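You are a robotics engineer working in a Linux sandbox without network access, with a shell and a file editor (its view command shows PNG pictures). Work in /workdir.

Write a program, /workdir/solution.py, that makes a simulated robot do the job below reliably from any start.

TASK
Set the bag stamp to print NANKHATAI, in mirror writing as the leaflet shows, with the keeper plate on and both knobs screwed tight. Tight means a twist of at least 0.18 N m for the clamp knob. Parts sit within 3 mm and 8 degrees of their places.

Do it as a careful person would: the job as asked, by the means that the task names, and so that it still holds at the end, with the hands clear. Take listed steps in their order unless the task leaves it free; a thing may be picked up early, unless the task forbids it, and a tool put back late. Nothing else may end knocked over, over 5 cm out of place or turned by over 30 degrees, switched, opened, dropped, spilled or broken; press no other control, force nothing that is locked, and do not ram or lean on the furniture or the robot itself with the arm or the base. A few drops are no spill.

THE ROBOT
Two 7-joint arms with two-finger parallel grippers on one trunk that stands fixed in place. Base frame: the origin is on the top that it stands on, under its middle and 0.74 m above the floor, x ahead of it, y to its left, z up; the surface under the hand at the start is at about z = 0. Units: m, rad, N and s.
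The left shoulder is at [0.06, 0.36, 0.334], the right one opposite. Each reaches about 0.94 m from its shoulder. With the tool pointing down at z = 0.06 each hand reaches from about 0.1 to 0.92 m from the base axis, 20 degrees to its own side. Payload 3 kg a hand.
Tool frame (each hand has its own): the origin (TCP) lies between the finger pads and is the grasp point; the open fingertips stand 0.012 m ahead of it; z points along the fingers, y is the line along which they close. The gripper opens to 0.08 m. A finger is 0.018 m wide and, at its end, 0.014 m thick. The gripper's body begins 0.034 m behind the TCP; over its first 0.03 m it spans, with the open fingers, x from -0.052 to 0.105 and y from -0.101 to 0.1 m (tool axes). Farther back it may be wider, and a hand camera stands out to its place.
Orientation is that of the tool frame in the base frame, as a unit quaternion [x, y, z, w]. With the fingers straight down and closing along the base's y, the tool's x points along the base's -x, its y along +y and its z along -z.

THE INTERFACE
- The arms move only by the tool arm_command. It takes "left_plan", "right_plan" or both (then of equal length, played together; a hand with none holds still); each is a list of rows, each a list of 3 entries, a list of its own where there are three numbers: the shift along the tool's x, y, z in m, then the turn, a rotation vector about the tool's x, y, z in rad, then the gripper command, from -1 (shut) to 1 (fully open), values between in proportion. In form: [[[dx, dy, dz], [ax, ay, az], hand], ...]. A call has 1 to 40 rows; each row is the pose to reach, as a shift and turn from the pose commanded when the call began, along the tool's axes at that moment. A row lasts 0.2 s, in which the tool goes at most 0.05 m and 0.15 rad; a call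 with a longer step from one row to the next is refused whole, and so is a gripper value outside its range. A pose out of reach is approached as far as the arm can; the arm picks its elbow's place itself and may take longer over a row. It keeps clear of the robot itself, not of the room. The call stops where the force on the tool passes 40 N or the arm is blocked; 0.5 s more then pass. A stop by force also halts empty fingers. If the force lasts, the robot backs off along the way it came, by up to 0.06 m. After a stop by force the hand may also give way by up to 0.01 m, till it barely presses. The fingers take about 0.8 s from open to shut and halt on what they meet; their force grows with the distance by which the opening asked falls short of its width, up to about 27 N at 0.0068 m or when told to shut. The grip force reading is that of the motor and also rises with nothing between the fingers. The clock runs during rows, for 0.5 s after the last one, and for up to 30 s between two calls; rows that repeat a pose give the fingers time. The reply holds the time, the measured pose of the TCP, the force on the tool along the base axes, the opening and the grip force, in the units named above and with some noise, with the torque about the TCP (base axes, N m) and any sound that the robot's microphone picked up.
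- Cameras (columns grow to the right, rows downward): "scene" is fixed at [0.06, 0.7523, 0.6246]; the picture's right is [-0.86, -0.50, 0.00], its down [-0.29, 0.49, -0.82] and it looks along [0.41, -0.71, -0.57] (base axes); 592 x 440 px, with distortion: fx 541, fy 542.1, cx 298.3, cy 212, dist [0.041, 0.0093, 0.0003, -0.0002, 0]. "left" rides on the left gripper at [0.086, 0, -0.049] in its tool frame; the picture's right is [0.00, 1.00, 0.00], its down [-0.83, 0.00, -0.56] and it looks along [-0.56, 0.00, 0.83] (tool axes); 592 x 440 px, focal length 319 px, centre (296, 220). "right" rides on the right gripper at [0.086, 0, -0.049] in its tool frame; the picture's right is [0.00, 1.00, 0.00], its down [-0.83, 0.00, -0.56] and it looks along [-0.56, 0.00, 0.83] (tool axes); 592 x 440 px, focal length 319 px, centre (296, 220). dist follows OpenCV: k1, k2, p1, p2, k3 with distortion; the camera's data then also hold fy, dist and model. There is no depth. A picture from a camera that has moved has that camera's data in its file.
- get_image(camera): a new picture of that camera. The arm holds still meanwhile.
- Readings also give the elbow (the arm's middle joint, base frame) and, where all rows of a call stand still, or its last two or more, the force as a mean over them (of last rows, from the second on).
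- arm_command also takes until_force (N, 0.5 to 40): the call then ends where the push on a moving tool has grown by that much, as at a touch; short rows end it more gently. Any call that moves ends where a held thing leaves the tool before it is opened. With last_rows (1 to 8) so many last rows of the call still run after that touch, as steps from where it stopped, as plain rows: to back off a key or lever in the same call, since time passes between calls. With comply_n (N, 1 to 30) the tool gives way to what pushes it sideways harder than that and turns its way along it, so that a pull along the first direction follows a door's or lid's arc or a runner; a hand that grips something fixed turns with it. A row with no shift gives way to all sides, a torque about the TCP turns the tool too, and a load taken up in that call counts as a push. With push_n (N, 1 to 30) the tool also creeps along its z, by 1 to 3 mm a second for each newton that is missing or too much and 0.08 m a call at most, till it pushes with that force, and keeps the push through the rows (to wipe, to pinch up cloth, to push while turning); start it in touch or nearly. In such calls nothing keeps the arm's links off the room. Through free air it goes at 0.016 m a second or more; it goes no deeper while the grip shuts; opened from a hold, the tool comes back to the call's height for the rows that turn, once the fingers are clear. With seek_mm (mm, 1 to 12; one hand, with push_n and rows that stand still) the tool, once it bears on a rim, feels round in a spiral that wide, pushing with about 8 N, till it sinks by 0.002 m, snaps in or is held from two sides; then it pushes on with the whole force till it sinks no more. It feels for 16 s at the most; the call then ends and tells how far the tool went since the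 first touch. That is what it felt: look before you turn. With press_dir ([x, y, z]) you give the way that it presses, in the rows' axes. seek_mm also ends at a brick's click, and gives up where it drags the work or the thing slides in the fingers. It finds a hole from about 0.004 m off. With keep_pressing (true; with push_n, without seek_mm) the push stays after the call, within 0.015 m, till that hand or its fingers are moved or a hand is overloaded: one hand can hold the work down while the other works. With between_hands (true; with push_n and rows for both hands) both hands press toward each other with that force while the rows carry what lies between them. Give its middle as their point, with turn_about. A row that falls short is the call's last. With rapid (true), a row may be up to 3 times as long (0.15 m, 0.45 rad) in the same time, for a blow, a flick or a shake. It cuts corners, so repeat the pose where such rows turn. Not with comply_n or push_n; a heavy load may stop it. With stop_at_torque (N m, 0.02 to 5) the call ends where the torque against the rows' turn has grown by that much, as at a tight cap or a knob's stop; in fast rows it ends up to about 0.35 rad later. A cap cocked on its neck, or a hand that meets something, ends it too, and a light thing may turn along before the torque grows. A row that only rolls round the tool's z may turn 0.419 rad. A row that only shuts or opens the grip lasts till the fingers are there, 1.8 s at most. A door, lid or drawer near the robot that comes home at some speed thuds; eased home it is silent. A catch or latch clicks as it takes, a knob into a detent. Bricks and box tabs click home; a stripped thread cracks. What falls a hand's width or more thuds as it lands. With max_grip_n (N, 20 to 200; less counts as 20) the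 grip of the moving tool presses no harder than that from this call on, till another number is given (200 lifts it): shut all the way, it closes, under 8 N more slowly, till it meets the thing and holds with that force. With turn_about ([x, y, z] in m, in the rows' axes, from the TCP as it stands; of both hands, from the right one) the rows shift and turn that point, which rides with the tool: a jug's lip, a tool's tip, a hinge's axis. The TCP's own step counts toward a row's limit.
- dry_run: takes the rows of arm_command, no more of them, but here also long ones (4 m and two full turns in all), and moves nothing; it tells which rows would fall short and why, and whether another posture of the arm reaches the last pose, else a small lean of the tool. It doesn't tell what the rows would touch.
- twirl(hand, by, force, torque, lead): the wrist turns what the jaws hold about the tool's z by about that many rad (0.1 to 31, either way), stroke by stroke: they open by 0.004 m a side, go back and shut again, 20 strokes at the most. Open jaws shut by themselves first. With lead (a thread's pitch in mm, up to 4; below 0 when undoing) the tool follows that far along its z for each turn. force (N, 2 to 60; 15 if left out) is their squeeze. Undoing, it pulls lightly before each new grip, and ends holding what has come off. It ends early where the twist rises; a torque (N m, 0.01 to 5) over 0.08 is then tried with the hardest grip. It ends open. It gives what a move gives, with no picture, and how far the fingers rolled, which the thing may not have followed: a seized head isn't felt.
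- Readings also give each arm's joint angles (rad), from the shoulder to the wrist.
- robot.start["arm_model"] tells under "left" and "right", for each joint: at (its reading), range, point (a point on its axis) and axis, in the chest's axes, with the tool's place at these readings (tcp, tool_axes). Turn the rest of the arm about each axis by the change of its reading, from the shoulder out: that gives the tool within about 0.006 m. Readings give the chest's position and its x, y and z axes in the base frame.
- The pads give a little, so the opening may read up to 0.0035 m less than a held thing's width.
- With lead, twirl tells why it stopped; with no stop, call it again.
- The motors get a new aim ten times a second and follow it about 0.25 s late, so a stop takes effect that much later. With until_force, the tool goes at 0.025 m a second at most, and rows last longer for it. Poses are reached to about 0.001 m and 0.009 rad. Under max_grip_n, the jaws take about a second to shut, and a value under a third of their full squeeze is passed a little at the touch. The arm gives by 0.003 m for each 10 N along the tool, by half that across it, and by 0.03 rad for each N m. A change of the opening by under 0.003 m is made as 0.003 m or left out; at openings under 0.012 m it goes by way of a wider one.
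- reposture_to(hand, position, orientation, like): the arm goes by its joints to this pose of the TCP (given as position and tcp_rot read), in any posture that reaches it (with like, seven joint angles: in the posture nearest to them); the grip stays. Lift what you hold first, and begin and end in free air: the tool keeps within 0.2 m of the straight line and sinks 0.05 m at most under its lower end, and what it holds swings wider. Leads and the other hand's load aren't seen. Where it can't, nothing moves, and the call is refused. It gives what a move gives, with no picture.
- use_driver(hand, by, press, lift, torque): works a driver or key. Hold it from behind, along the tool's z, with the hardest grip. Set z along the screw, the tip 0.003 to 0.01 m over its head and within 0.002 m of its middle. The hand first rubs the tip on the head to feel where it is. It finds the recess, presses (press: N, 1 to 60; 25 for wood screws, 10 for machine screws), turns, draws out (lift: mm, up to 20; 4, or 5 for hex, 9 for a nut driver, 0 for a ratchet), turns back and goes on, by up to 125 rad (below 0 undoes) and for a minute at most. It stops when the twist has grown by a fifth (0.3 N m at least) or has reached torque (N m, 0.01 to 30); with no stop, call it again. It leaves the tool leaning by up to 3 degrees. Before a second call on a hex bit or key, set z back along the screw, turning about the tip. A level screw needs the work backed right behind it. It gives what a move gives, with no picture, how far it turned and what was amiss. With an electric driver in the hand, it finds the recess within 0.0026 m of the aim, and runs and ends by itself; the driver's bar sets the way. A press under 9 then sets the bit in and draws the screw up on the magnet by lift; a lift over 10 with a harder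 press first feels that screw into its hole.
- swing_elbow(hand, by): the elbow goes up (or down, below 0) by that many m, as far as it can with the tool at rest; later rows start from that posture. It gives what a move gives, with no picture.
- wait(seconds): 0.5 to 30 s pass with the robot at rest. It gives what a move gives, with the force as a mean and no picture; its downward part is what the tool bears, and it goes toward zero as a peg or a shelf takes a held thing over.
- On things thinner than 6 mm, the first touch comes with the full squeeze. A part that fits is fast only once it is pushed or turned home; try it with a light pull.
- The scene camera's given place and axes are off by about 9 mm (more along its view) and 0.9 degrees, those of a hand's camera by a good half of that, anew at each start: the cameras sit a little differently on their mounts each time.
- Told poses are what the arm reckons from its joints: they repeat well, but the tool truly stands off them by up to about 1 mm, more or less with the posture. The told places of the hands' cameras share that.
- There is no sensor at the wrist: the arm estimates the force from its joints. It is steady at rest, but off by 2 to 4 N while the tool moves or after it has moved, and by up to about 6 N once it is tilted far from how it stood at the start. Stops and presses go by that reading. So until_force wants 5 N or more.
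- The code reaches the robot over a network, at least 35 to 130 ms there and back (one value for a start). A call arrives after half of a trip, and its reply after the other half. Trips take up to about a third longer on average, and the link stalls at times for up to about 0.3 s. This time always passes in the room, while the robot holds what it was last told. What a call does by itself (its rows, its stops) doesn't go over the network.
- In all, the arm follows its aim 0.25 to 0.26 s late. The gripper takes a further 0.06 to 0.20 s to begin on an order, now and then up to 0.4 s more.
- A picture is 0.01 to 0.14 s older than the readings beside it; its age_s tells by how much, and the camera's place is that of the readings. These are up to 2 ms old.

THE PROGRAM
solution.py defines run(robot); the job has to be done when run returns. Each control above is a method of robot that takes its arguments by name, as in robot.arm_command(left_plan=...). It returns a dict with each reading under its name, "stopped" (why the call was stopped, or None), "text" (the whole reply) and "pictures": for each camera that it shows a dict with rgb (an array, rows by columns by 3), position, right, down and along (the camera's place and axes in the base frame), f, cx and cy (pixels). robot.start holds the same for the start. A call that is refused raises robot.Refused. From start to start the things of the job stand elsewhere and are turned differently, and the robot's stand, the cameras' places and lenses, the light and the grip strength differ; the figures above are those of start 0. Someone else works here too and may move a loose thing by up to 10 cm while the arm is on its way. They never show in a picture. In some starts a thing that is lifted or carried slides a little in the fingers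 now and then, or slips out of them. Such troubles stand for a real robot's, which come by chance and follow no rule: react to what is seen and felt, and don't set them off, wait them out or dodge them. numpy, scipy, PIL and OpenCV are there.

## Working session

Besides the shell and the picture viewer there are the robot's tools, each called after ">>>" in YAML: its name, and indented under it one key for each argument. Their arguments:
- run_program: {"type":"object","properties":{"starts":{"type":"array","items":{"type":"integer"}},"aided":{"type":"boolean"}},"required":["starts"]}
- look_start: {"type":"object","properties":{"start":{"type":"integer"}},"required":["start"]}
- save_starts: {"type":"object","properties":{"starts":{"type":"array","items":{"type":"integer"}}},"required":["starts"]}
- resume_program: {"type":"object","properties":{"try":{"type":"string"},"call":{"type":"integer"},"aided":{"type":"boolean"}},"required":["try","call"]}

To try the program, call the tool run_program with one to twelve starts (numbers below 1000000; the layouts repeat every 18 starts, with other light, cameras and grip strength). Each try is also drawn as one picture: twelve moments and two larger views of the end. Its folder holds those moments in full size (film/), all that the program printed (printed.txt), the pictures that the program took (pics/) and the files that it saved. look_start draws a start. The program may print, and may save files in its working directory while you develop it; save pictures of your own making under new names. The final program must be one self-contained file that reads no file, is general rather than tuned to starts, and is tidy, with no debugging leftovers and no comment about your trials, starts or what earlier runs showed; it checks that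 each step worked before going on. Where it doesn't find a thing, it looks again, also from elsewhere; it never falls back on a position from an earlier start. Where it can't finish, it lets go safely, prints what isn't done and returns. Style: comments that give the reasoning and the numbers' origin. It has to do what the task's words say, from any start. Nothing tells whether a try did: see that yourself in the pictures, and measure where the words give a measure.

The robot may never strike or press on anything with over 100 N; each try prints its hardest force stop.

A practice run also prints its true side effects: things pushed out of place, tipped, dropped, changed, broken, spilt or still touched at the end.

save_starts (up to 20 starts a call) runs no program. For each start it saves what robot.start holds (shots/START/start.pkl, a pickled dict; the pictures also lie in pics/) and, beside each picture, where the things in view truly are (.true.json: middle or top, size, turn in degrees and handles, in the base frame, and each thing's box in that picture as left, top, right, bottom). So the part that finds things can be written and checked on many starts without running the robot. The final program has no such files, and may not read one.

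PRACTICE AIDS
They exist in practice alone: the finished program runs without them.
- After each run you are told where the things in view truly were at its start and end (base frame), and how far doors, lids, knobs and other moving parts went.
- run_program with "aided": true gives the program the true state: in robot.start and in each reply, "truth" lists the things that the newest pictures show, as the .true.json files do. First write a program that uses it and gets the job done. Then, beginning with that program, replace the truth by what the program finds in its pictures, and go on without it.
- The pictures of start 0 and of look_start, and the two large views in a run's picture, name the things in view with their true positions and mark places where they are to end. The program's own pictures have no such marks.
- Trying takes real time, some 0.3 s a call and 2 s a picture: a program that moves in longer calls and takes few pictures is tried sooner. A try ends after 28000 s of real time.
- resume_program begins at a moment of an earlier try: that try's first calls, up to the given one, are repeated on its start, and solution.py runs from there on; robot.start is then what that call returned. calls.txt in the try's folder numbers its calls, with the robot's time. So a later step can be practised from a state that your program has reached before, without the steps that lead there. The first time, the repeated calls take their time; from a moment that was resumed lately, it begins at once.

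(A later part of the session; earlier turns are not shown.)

View /workdir/v/a.png

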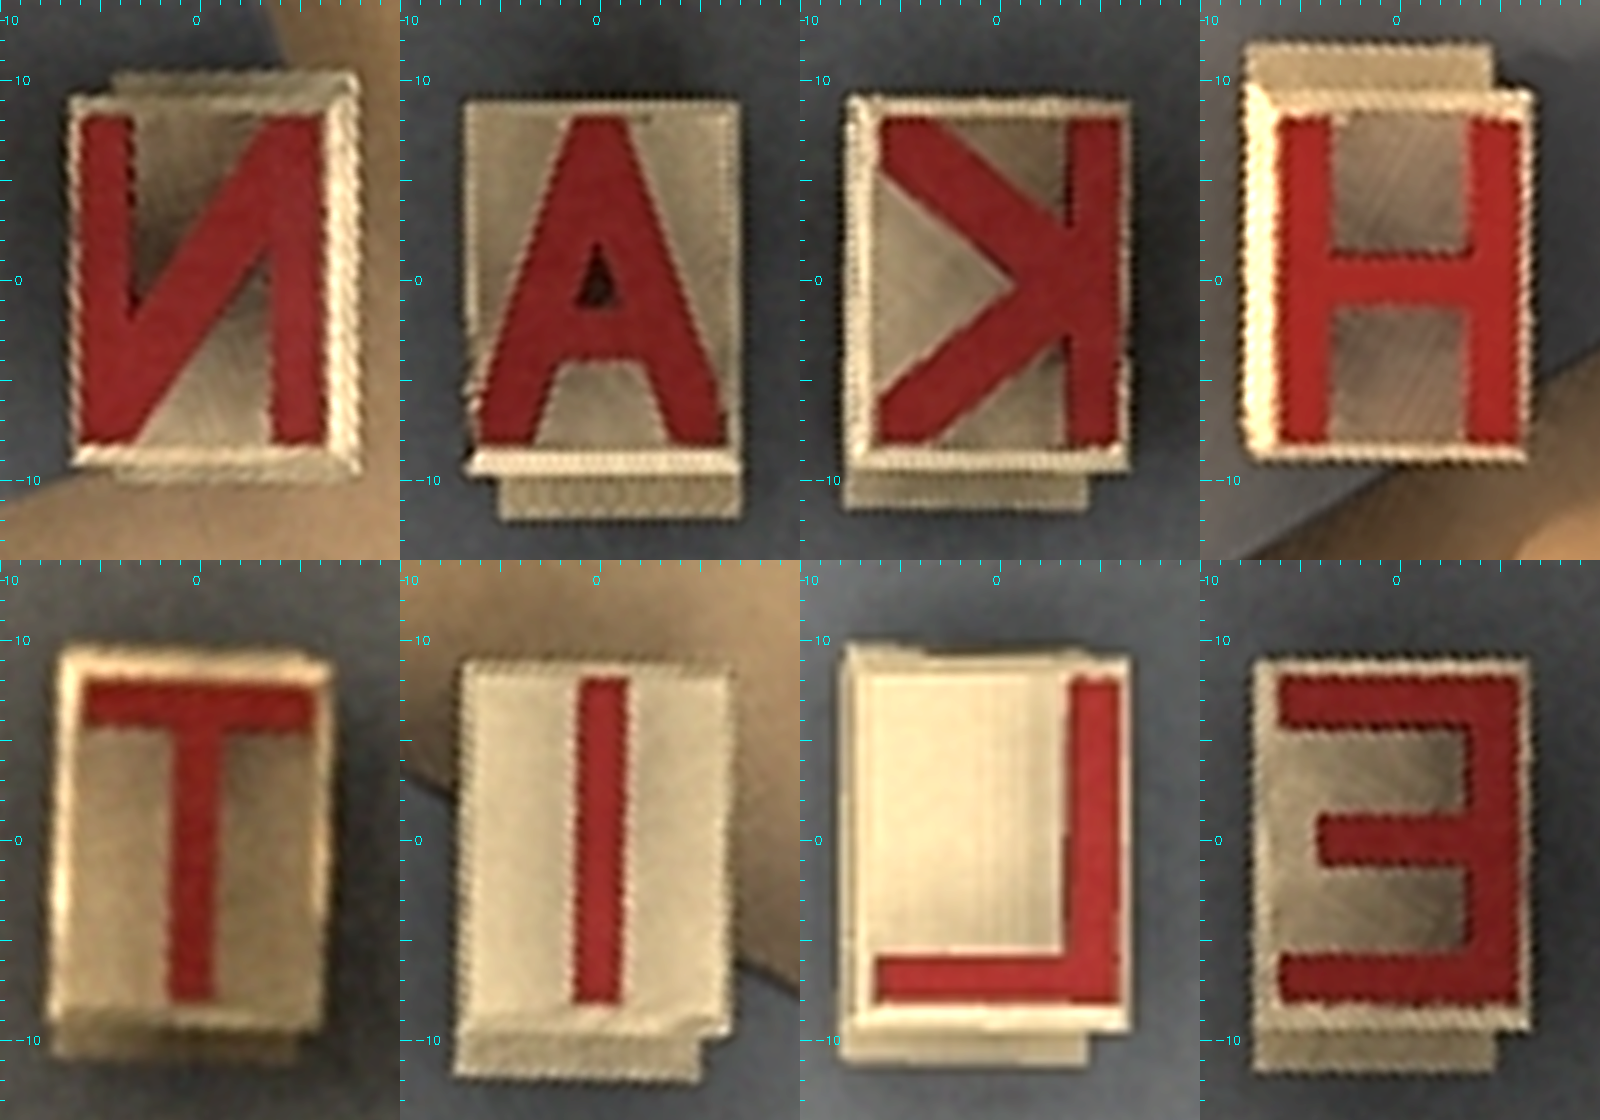

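```bash
cd /workdir && ls -la . dev runs && cat dev/p1_motion.py
```

```text
.:
total 64
drwxr-xr-x  8 agent agent  4096 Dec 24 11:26 .
drwxr-xr-x 22 root  root   4096 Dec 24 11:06 ..
drwxr-xr-x  2 agent agent  4096 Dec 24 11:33 dev
drwxr-xr-x  2 agent agent  4096 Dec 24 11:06 pics
drwxr-xr-x 13 agent agent  4096 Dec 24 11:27 runs
drwxr-xr-x 20 agent agent  4096 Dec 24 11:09 shots
-rw-r--r--  1 agent agent 24708 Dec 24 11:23 solution.py
drwxr-xr-x  3 agent agent  4096 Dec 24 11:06 start0
drwxr-xr-x  2 agent agent  4096 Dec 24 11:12 v

dev:
total 96
drwxr-xr-x 2 agent agent  4096 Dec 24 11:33 .
drwxr-xr-x 8 agent agent  4096 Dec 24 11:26 ..
-rw-r--r-- 1 agent agent  2511 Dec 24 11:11 base.py
-rw-r--r-- 1 agent agent  6037 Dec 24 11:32 cal0.pkl
-rw-r--r-- 1 agent agent   646 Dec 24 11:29 data.py
-rw-r--r-- 1 agent agent  1400 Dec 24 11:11 e1.py
-rw-r--r-- 1 agent agent  1673 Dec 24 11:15 e2.py
-rw-r--r-- 1 agent agent  3404 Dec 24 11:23 e3.py
-rw-r--r-- 1 agent agent  1210 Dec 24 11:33 meas.py
-rw-r--r-- 1 agent agent   889 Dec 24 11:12 mont.py
-rw-r--r-- 1 agent agent 21304 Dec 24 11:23 p1_motion.py
-rw-r--r-- 1 agent agent  9203 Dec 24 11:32 p2a.py
-rw-r--r-- 1 agent agent  1822 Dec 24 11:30 t1.py
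-rw-r--r-- 1 agent agent  1375 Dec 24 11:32 t2.py
-rw-r--r-- 1 agent agent   870 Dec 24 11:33 t3.py
-rw-r--r-- 1 agent agent  1093 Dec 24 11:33 t4.py

runs:
total 52
drwxr-xr-x 13 agent agent 4096 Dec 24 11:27 .
drwxr-xr-x  8 agent agent 4096 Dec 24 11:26 ..
drwxr-xr-x  4 agent agent 4096 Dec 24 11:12 002_start0
drwxr-xr-x  4 agent agent 4096 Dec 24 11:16 003_start0
drwxr-xr-x  4 agent agent 4096 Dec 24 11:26 004_start0
drwxr-xr-x  4 agent agent 4096 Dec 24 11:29 005_start12
drwxr-xr-x  4 agent agent 4096 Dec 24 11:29 005_start15
drwxr-xr-x  4 agent agent 4096 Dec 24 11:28 005_start2
drwxr-xr-x  4 agent agent 4096 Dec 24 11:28 005_start5
drwxr-xr-x  4 agent agent 4096 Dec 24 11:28 005_start6
drwxr-xr-x  4 agent agent 4096 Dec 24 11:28 005_start7
drwxr-xr-x  4 agent agent 4096 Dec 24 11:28 005_start8
drwxr-xr-x  4 agent agent 4096 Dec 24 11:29 005_start9
import itertools
from dataclasses import dataclass, field

import cv2
import numpy as np
from scipy import ndimage
from scipy.spatial.transform import Rotation

MM = 1e-3
DEG = np.pi / 180


class Trouble(Exception):
    """A step did not work out; the caller looks again and retries, or gives up."""


# ----------------------------------------------------------------------------------------------
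# Poses and boxes
# ----------------------------------------------------------------------------------------------

def rot(axis, angle):
    """Rotation matrices about the x (0), y (1) or z (2) axis, for one angle or an array."""
    angle = np.asarray(angle, float)
    i, j = (axis + 1) % 3, (axis + 2) % 3
    R = np.zeros(angle.shape + (3, 3))
    R[..., axis, axis] = 1
    R[..., i, i] = R[..., j, j] = np.cos(angle)
    R[..., j, i] = np.sin(angle)
    R[..., i, j] = -R[..., j, i]
    return R


def pose(p=(0, 0, 0), R=np.eye(3)):
    """4 x 4 poses from positions and rotation matrices."""
    p, R = np.asarray(p, float), np.asarray(R, float)
    T = np.zeros(np.broadcast_shapes(p.shape[:-1], R.shape[:-2]) + (4, 4))
    T[..., :3, :3], T[..., :3, 3], T[..., 3, 3] = R, p, 1
    return T


def shift(x=0.0, y=0.0, z=0.0):
    return pose((x, y, z))


def spin(axis, angle):
    return pose(R=rot(axis, angle))


def flat(x, y, z, yaw):
    return pose((x, y, z), rot(2, yaw))


def twist(v):
    """The pose for six numbers: a shift and a rotation vector."""
    return pose(v[:3], cv2.Rodrigues(np.asarray(v[3:6], float))[0])


def rotvec(R):
    return Rotation.from_matrix(R[..., :3, :3]).as_rotvec()


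def inv(T):
    return np.linalg.inv(T)


def carry(T, points):
    """Points given in the frame T, in the frame that T is given in."""
    return np.asarray(points, float) @ T[:3, :3].T + T[:3, 3]


def norm(v):
    return np.linalg.norm(v, axis=-1)


def apart(A, B):
    """Distance and angle between two poses."""
    return norm(A[:3, 3] - B[:3, 3]), norm(rotvec(inv(A) @ B))


def between(A, B, part):
    """The pose that part of the way from A to B."""
    return shift(*(B - A)[:3, 3] * part) @ A @ twist(np.r_[0, 0, 0, rotvec(inv(A) @ B) * part])


def yaw_of(T):
    return np.arctan2(T[1, 0], T[0, 0])


def wrap(angle):
    return (angle + np.pi) % (2 * np.pi) - np.pi


DOWN = spin(1, np.pi)  # the tool with its fingers straight down, its camera nearest the robot


@dataclass
class Boxes:
    """A set of oriented boxes: the poses of their middles and their half sizes."""
    T: np.ndarray
    half: np.ndarray

    @staticmethod
    def mm(*spans):
        """Boxes from (x0, x1, y0, y1, z0, z1) in millimetres."""
        s = np.array(spans, float).reshape(-1, 3, 2) * MM
        return Boxes(pose(s.mean(2)), np.abs(s[..., 1] - s[..., 0]) / 2)

    def at(self, T):
        """The boxes carried to one pose, or copies of them at each of several."""
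        moved = np.reshape(T, (-1, 1, 4, 4)) @ self.T
        return Boxes(moved.reshape(-1, 4, 4), np.tile(self.half, (len(moved), 1)))

    def __add__(self, other):
        return Boxes(np.concatenate([self.T, other.T]), np.concatenate([self.half, other.half]))

    def local(self, points):
        """Points in the axes of every box: (points, boxes, 3)."""
        R, c = self.T[:, :3, :3], self.T[:, :3, 3]
        return np.tensordot(points, R, ([-1], [1])) - np.einsum("bi,bij->bj", c, R)

    def distance(self, points):
        """From each point to the nearest box; below zero inside one."""
        d = np.abs(self.local(points)) - self.half
        return (norm(np.maximum(d, 0)) + np.minimum(d.max(-1), 0)).min(-1, initial=1.0)

    def gaps(self, other, enough=0.03):
        """From each box to the nearest of the others, by separating axes, up to `enough`."""
        out = np.full(len(self.T), enough)
        beyond = np.maximum(np.abs(other.local(self.T[:, :3, 3])) - other.half, 0)
        i, j = np.nonzero(norm(beyond) < norm(self.half)[:, None] + enough)
        A, B = self.T[i, :3, :3].swapaxes(1, 2), other.T[j, :3, :3].swapaxes(1, 2)
        crossed = np.cross(A[:, :, None], B[:, None]).reshape(-1, 9, 3)
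        axes = np.concatenate([A, B, crossed / np.maximum(norm(crossed), 1e-6)[..., None]], 1)
        reach = (np.abs(axes @ A.swapaxes(1, 2)) @ self.half[i, :, None]
                 + np.abs(axes @ B.swapaxes(1, 2)) @ other.half[j, :, None])
        gap = (np.abs(axes @ (self.T[i, :3, 3:] - other.T[j, :3, 3:])) - reach)[..., 0]
        np.minimum.at(out, i, np.where(norm(axes) > 0.5, gap, -1).max(1, initial=-1))
        return out

    def hide(self, eye, points):
        """Which points have a box between them and the eye."""
        a, b = self.local(eye[None]), self.local(points)
        d = np.where(np.abs(b - a) < 1e-9, 1e-9, b - a)
        t0, t1 = (-self.half - a) / d, (self.half - a) / d
        enter, leave = np.minimum(t0, t1).max(-1), np.maximum(t0, t1).min(-1)
        return ((enter < leave) & (leave > 0) & (enter < 1)).any(1)


NOTHING = Boxes(np.zeros((0, 4, 4)), np.zeros((0, 3)))
TABLE = Boxes.mm((-500, 1500, -1500, 1500, -200, 0))


# ----------------------------------------------------------------------------------------------
# The arms
# ----------------------------------------------------------------------------------------------

# The hand in tool axes: the spans that the robot's description gives, split into palm, rear box,
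# camera stalk and camera as one hand's camera shows the other hand.
PALM = (Boxes.mm((-22, 22, -102, 102, -64, -34), (-32, 32, -104, 104, -150, -64),
                 (-52, -20, -19, 19, -85, -46), (30, 95, -7, 7, -100, -66))
        + Boxes.mm((-15, 15, -15, 15, -15, 15)).at(shift(0.1, 0, -0.067) @ spin(1, -34 * DEG)))

# Links, from arm_model: shoulder to elbow, elbow to wrist and wrist to TCP, each in its own axes.
UPPER_ARM, FOREARM, WRIST = np.array([[0.0825, 0, 0.316], [-0.0825, 0, 0.384], [-0.088, 0, 0.207]])

# Balls that cover the links: the joint whose frame carries each, its middle and radius in mm.
BALLS = np.array([
    (0, -10, 0, -290, 85), (0, 0, 0, -200, 65), (0, 0, 0, -120, 68), (1, 0, -65, 0, 68),
    (1, 0, 65, 0, 68), (2, 0, 0, 100, 72), (2, 0, 0, 190, 66), (3, 45, 30, 270, 66),
    (4, 0, 52, 0, 62), (4, 0, -52, 0, 62), (4, -82, 0, 90, 66), (4, -82, 0, 170, 62),
    (5, 0, 60, -150, 48), (5, 0, 85, -80, 42), (5, 0, 75, 0, 58), (5, 0, 0, 0, 58),
    (7, 0, 0, -225, 58), (7, 0, 0, -175, 52), (7, 0, 0, -130, 50)], float)
FIRST_FREE_BALL = 6   # the ones before it belong to the column, which stands on the table
HAND_BALLS = np.array([(0, y, z, 38) for y in (-75, -25, 25, 75) for z in (-60, -110)]
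                      + [(100, 0, -67, 26), (-35, 0, -65, 26), (0, 0, -10, 35)], float) * MM


def fingers(opening):
    """The two fingers: a tip 18 mm wide and 15 mm thick, and a stem that bends outward."""
    h = opening / 2 / MM
    return Boxes.mm(*[(-x, x, s * (h + y0), s * (h + y1), z0, z1) for s in (-1, 1)
                      for x, y0, y1, z0, z1 in ((9, 0, 15, -10, 12), (10, 5, 21, -17, -10),
                                                (11, 10, 27, -34, -17))])


class Chain:
    """One arm's kinematics. Its joints turn about z, y, z, y, z, y, z; the left one's z are reversed."""

    def __init__(self, model, chest):
        self.shoulder = np.add(chest, model["point"][0])
        side = np.sign(model["axis"][0][2])
        self.sign = np.array([side, 1, side, 1, side, 1, side])
        self.low, self.high = np.array(model["range"]).T

    def frames(self, q):
        """The frames of the column and of the seven links, the last at the TCP: (8, ..., 4, 4)."""
        u = np.asarray(q) * self.sign
        out = [pose(self.shoulder, rot(2, np.zeros(u.shape[:-1])))]
        for k in range(7):
            link = {3: UPPER_ARM, 4: FOREARM, 6: WRIST}.get(k, (0, 0, 0))
            out.append(out[-1] @ pose(link, rot(2 - k % 2, u[..., k])))
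        return np.array(out)

    def tool(self, q):
        return self.frames(q)[7]

    def balls(self, q):
        """Middles and radii of the balls round the links, then of those round the hand."""
        F = self.frames(np.reshape(q, (-1, 7)))
        joint = np.r_[BALLS[:, 0].astype(int), [7] * len(HAND_BALLS)]
        ball = np.vstack([BALLS[:, 1:] * MM, HAND_BALLS])
        middles = np.einsum("bnij,bj->nbi", F[joint, :, :3, :3], ball[:, :3])
        return middles + F[joint, :, :3, 3].swapaxes(0, 1), ball[:, 3]

    def solve(self, T, count=150):
        """All postures that reach T: the last joint is stepped through, the rest follow from it."""
        u7 = np.linspace(self.low[6], self.high[6], count) * self.sign[6]
        R6 = T[:3, :3] @ rot(2, -u7)
        wrist = T[:3, 3] - R6 @ WRIST - self.shoulder
        bend = np.arctan2(UPPER_ARM[0], UPPER_ARM[2]) - np.arctan2(FOREARM[0], FOREARM[2])
        a, b = norm(UPPER_ARM), norm(FOREARM)
        out = []
        with np.errstate(invalid="ignore", divide="ignore"):
            u4 = bend + np.arccos((norm(wrist) ** 2 - a * a - b * b) / (2 * a * b))
            seen4 = rot(1, -u4) @ UPPER_ARM + FOREARM       # the wrist in the forearm's axes
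            seen6 = np.einsum("nji,nj->ni", R6, wrist)      # and in those of the sixth link
            first = np.arcsin(-seen6[:, 1] / seen4[:, 0])
            for u5 in (first, wrap(np.pi - first)):
                u6 = (np.arctan2(seen4[:, 0] * np.cos(u5), seen4[:, 2])
                      - np.arctan2(seen6[:, 0], seen6[:, 2]))
                R3 = R6 @ rot(1, -u6) @ rot(2, -u5) @ rot(1, -u4)
                for s in (1, -1):
                    out.append(np.stack([np.arctan2(s * R3[:, 1, 2], s * R3[:, 0, 2]),
                                         s * np.arccos(R3[:, 2, 2]),
                                         np.arctan2(s * R3[:, 2, 1], -s * R3[:, 2, 0]),
                                         u4, u5, wrap(u6), u7], 1))
            q = np.vstack(out) * self.sign
            return q[self.slack(q) > 0.04]

    def follow(self, q, A, B):
        """Takes postures from pose A to B by the least joint motion; tells which ones get there."""
        distance, angle = apart(A, B)
        count = int(max(distance / 0.04, angle / 0.3)) + 1
        for k in np.r_[np.arange(1, count + 1) / count, 1, 1]:
            F, T = self.frames(q), between(A, B, k)
            axes = np.stack([F[j + 1, :, :3, 2 - j % 2] * self.sign[j] for j in range(7)], 2)
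            arms = (F[7, :, :3, 3] - F[1:, :, :3, 3]).transpose(1, 2, 0)
            J = np.concatenate([np.cross(axes, arms, axis=1), axes], 1)
            error = np.c_[T[:3, 3] - F[7, :, :3, 3], rotvec(T @ inv(F[7]))]
            Jt = J.swapaxes(1, 2)
            q = q + (Jt @ np.linalg.solve(J @ Jt + 1e-4 * np.eye(6), error[..., None]))[..., 0]
        return q, (norm(error) < 0.003) & (self.slack(q) > 0.02)

    def slack(self, q):
        """How far the tightest joint is from its end, in rad."""
        return np.minimum(q - self.low, self.high - q).min(-1)


class Arm:
    """Plans and makes one arm's moves. `scene` gives what stands in the way."""

    def __init__(self, robot, name, scene):
        self.robot, self.name, self.scene = robot, name, scene
        self.chain = Chain(robot.start["arm_model"][name], robot.start["chest position"])
        self.other = None
        self.opening = 0.08     # as commanded
        self.load = NOTHING     # what the hand holds, in tool axes
        self.read(robot.start)
        self.aim = self.T       # as commanded: rows count from here

    def read(self, reply):
        get = lambda key: np.array(reply[f"{self.name}_{key}"], float)
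        self.T = pose(get("position"), Rotation.from_quat(get("tcp_rot")).as_matrix())
        self.q, self.force = get("joint angles"), get("wrist_force")
        self.width = float(get("grip_width"))
        return reply

    # Planning

    def hand_gap(self, poses, opening, obstacles):
        """The least room round the hand at each pose."""
        hand = PALM + fingers(opening)
        return hand.at(poses).gaps(obstacles).reshape(-1, len(hand.T)).min(1)

    def link_gap(self, q, obstacles, other_q=None):
        """The least room between the links and the obstacles, the other arm and the own column."""
        middles, radii = self.chain.balls(q)
        free = slice(FIRST_FREE_BALL, len(BALLS))
        room = (obstacles.distance(middles[:, free]) - radii[free]).min(1)
        theirs, _ = self.other.chain.balls(self.other.q if other_q is None else other_q)
        across = norm(middles[:, FIRST_FREE_BALL:, None] - theirs[0]) - radii
        room = np.minimum(room, (across - radii[FIRST_FREE_BALL:, None]).min((1, 2)) - 0.01)
        wrist, column = slice(12, None), slice(0, FIRST_FREE_BALL + 1)
        own = norm(middles[:, wrist, None] - middles[:, None, column]) - radii[column]
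        return np.minimum(room, (own - radii[wrist, None]).min((1, 2)))

    def postures(self, poses, obstacles, other_q=None):
        """Postures for the first pose from which the others follow without a jump, with costs.

        The cost grows near a joint's end, near the stretched arm, near things and with the elbow
        low; the sum is taken at the worst of the poses.
        """
        start = q = self.chain.solve(poses[0])
        cost = np.zeros(len(q))
        for k, T in enumerate(poses):
            if k and len(q):
                q, followed = self.chain.follow(q, poses[k - 1], T)
                start, q, cost = start[followed], q[followed], cost[followed]
            if not len(q):
                break
            room = self.link_gap(q, obstacles, other_q)
            here = (8 * np.maximum(0.35 - self.chain.slack(q), 0) + 3 * np.maximum(1.0 - q[:, 3], 0)
                    + 60 * np.maximum(0.035 - room, 0) + 0.25 * np.abs(q[:, [2, 4]]).sum(1)
                    + 4 * np.maximum(0.5 - self.chain.frames(q)[4, :, 2, 3], 0))
            keep = room > 0.003
            start, q, cost = start[keep], q[keep], np.maximum(cost, here)[keep]
        return start, cost

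    def ranked(self, poses, obstacles, other_q=None, near=None):
        """The same postures, best first, counting also the way to them from `near`."""
        q, cost = self.postures(poses, obstacles, other_q)
        way = np.abs(q - (self.q if near is None else near))
        cost = cost + 0.25 * way[:, :6].sum(1) + 0.1 * way[:, 6]
        order = np.argsort(cost)
        return q[order], cost[order]

    def path_room(self, q, obstacles):
        """Room at each posture of a path, for links, hand and load."""
        poses = self.chain.tool(q)
        room = np.minimum(self.link_gap(q, obstacles) + 0.01,
                          self.hand_gap(poses, max(self.opening, self.width), obstacles))
        if len(self.load.T):
            gaps = self.load.at(poses).gaps(obstacles)
            room = np.minimum(room, gaps.reshape(len(q), -1).min(1))
        return room

    def route(self, goal, obstacles):
        """Postures to pass on the way to the goal, joined by straight moves of the joints."""
        ends = np.array([self.q, goal])
        end_room, end_points = self.path_room(ends, obstacles), self.chain.tool(ends)[:, :3, 3]

        def free(a, b):
            # 20 mm of room are asked on the way, less only where an end itself has less.
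            q = np.linspace(a, b, int(np.abs(b - a).max() / 0.03) + 2)
            away = norm(self.chain.tool(q)[:, None, :3, 3] - end_points)
            asked = np.minimum((end_room - 0.002 + 0.15 * away).min(1), 0.02)
            return (self.path_room(q, obstacles) >= asked).all()

        def raised(q, by):
            found = self.chain.solve(shift(z=by) @ self.chain.tool(q))
            return found[np.abs(found - q).max(1).argmin()] if len(found) else q

        if free(self.q, goal):
            return [goal]
        for by in (0.04, 0.09, 0.16):
            a, b = raised(self.q, by), raised(goal, by)
            for path in ([a, goal], [b, goal], [a, b, goal]):
                if all(free(*leg) for leg in zip([self.q] + path, path)):
                    return path
        # Failing that, two trees of random postures grow from the ends until they meet.
        random = np.random.default_rng(0)
        trees = [[[end]] + [[end, up] for up in (raised(end, 0.05), raised(end, 0.12))
                            if free(end, up)] for end in ends]
        for attempt in range(300):
            mine, theirs = trees[attempt % 2], trees[1 - attempt % 2]
            wish = random.uniform(0, 1) * (goal - self.q) + self.q + random.normal(0, 0.6, 7)
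            wish = np.clip(wish, self.chain.low + 0.1, self.chain.high - 0.1)
            branch = min(mine, key=lambda path: norm(path[-1] - wish))
            wish = branch[-1] + (wish - branch[-1]) * min(1, 1.0 / norm(wish - branch[-1]))
            if not free(branch[-1], wish):
                continue
            mine.append(branch + [wish])
            meets = min(theirs, key=lambda path: norm(path[-1] - wish))
            if free(wish, meets[-1]):
                path = (mine[-1] + meets[::-1])[::-1 if attempt % 2 else 1]
                short = [path[0]]
                while len(path) > 1:
                    k = next((k for k in range(len(path) - 1, 1, -1) if free(path[0], path[k])), 1)
                    path = path[k:]
                    short.append(path[0])
                return short[1:]
        return None

    # Moving

    def reposture(self, q):
        """Goes straight in the joints, in legs that stay within what reposture_to allows."""
        points = self.chain.tool(np.linspace(self.q, q, 13))[:, :3, 3]
        strays = norm(points - np.linspace(points[0], points[-1], 13)).max()
        if strays > 0.12 or points[:, 2].min() < points[[0, -1], 2].min() - 0.03:
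            self.reposture((self.q + q) / 2)
            return self.reposture(q)
        T = self.chain.tool(q)
        try:
            reply = self.read(self.robot.reposture_to(
                hand=self.name, position=T[:3, 3].tolist(), like=q.tolist(),
                orientation=Rotation.from_matrix(T[:3, :3]).as_quat().tolist()))
        except self.robot.Refused as refusal:
            raise Trouble(f"the {self.name} arm can't take a posture: {refusal}")
        if not self.arrive(T) or reply["stopped"]:
            raise Trouble(f"the {self.name} arm was stopped on its way: {reply['stopped']}")

    def arrive(self, T):
        """Notes the commanded pose: T if the tool got there, else where the tool stands."""
        distance, angle = apart(self.T, T)
        there = distance < 0.003 and angle < 0.03
        self.aim = T if there else self.T
        return there

    def go(self, poses, obstacles=None):
        """Travels to the first pose, in a posture that also suits the others."""
        obstacles = self.scene.obstacles() if obstacles is None else obstacles
        found, _ = self.ranked(poses, obstacles)
        problem = Trouble(f"the {self.name} arm finds no way to {poses[0][:3, 3].round(3)}")
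        for _ in range(3):
            if not len(found):
                break
            path = self.route(found[0], obstacles)
            try:
                for q in path or []:
                    self.reposture(q)
                if path and (len(poses) == 1 or self.reaches(poses[1:])):
                    return
            except Trouble as trouble:
                problem = trouble
            found = found[np.abs(found - found[0]).max(1) > 0.4]
        raise problem

    def rows(self, poses):
        hand = float(np.clip(self.opening / 0.04 - 1, -1, 1))
        steps = inv(self.aim) @ np.array(poses)
        return [[S[:3, 3].tolist(), rotvec(S).tolist(), hand] for S in steps]

    def reaches(self, poses):
        """Whether the robot itself finds these poses in reach from where the arm stands."""
        reply = self.robot.dry_run(**{f"{self.name}_plan": self.rows(poses)})
        return "fall short" not in reply["text"]

    def move(self, *targets, step=0.025, rest=0, **options):
        """Moves the tool in straight lines. Returns why the call was stopped, or None."""
        poses = [self.aim]
        for T in targets:
            A, (distance, angle) = poses[-1], apart(poses[-1], T)
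            count = max(1, int(np.ceil(max(distance / step, angle / 0.12))))
            poses += [between(A, T, k / count) for k in range(1, count + 1)]
        poses = poses[1:] + poses[-1:] * rest
        for first in range(0, len(poses), 40):
            part = poses[first:first + 40]
            reply = self.read(self.robot.arm_command(**{f"{self.name}_plan": self.rows(part)},
                                                     **options))
            if reply["stopped"]:
                self.aim = self.T
                return reply["stopped"]
            if not self.arrive(part[-1]):
                return "fell short"
        return None

    def glide(self, *targets, **options):
        """A move through free air, which nothing should stop."""
        stopped = self.move(*targets, **options)
        if stopped:
            raise Trouble(f"the {self.name} arm stopped: {stopped}")

    def grip(self, opening, **options):
        """Sets the fingers and returns the width they come to."""
        self.opening = opening
        self.move(self.aim, **options)
        return self.width
```

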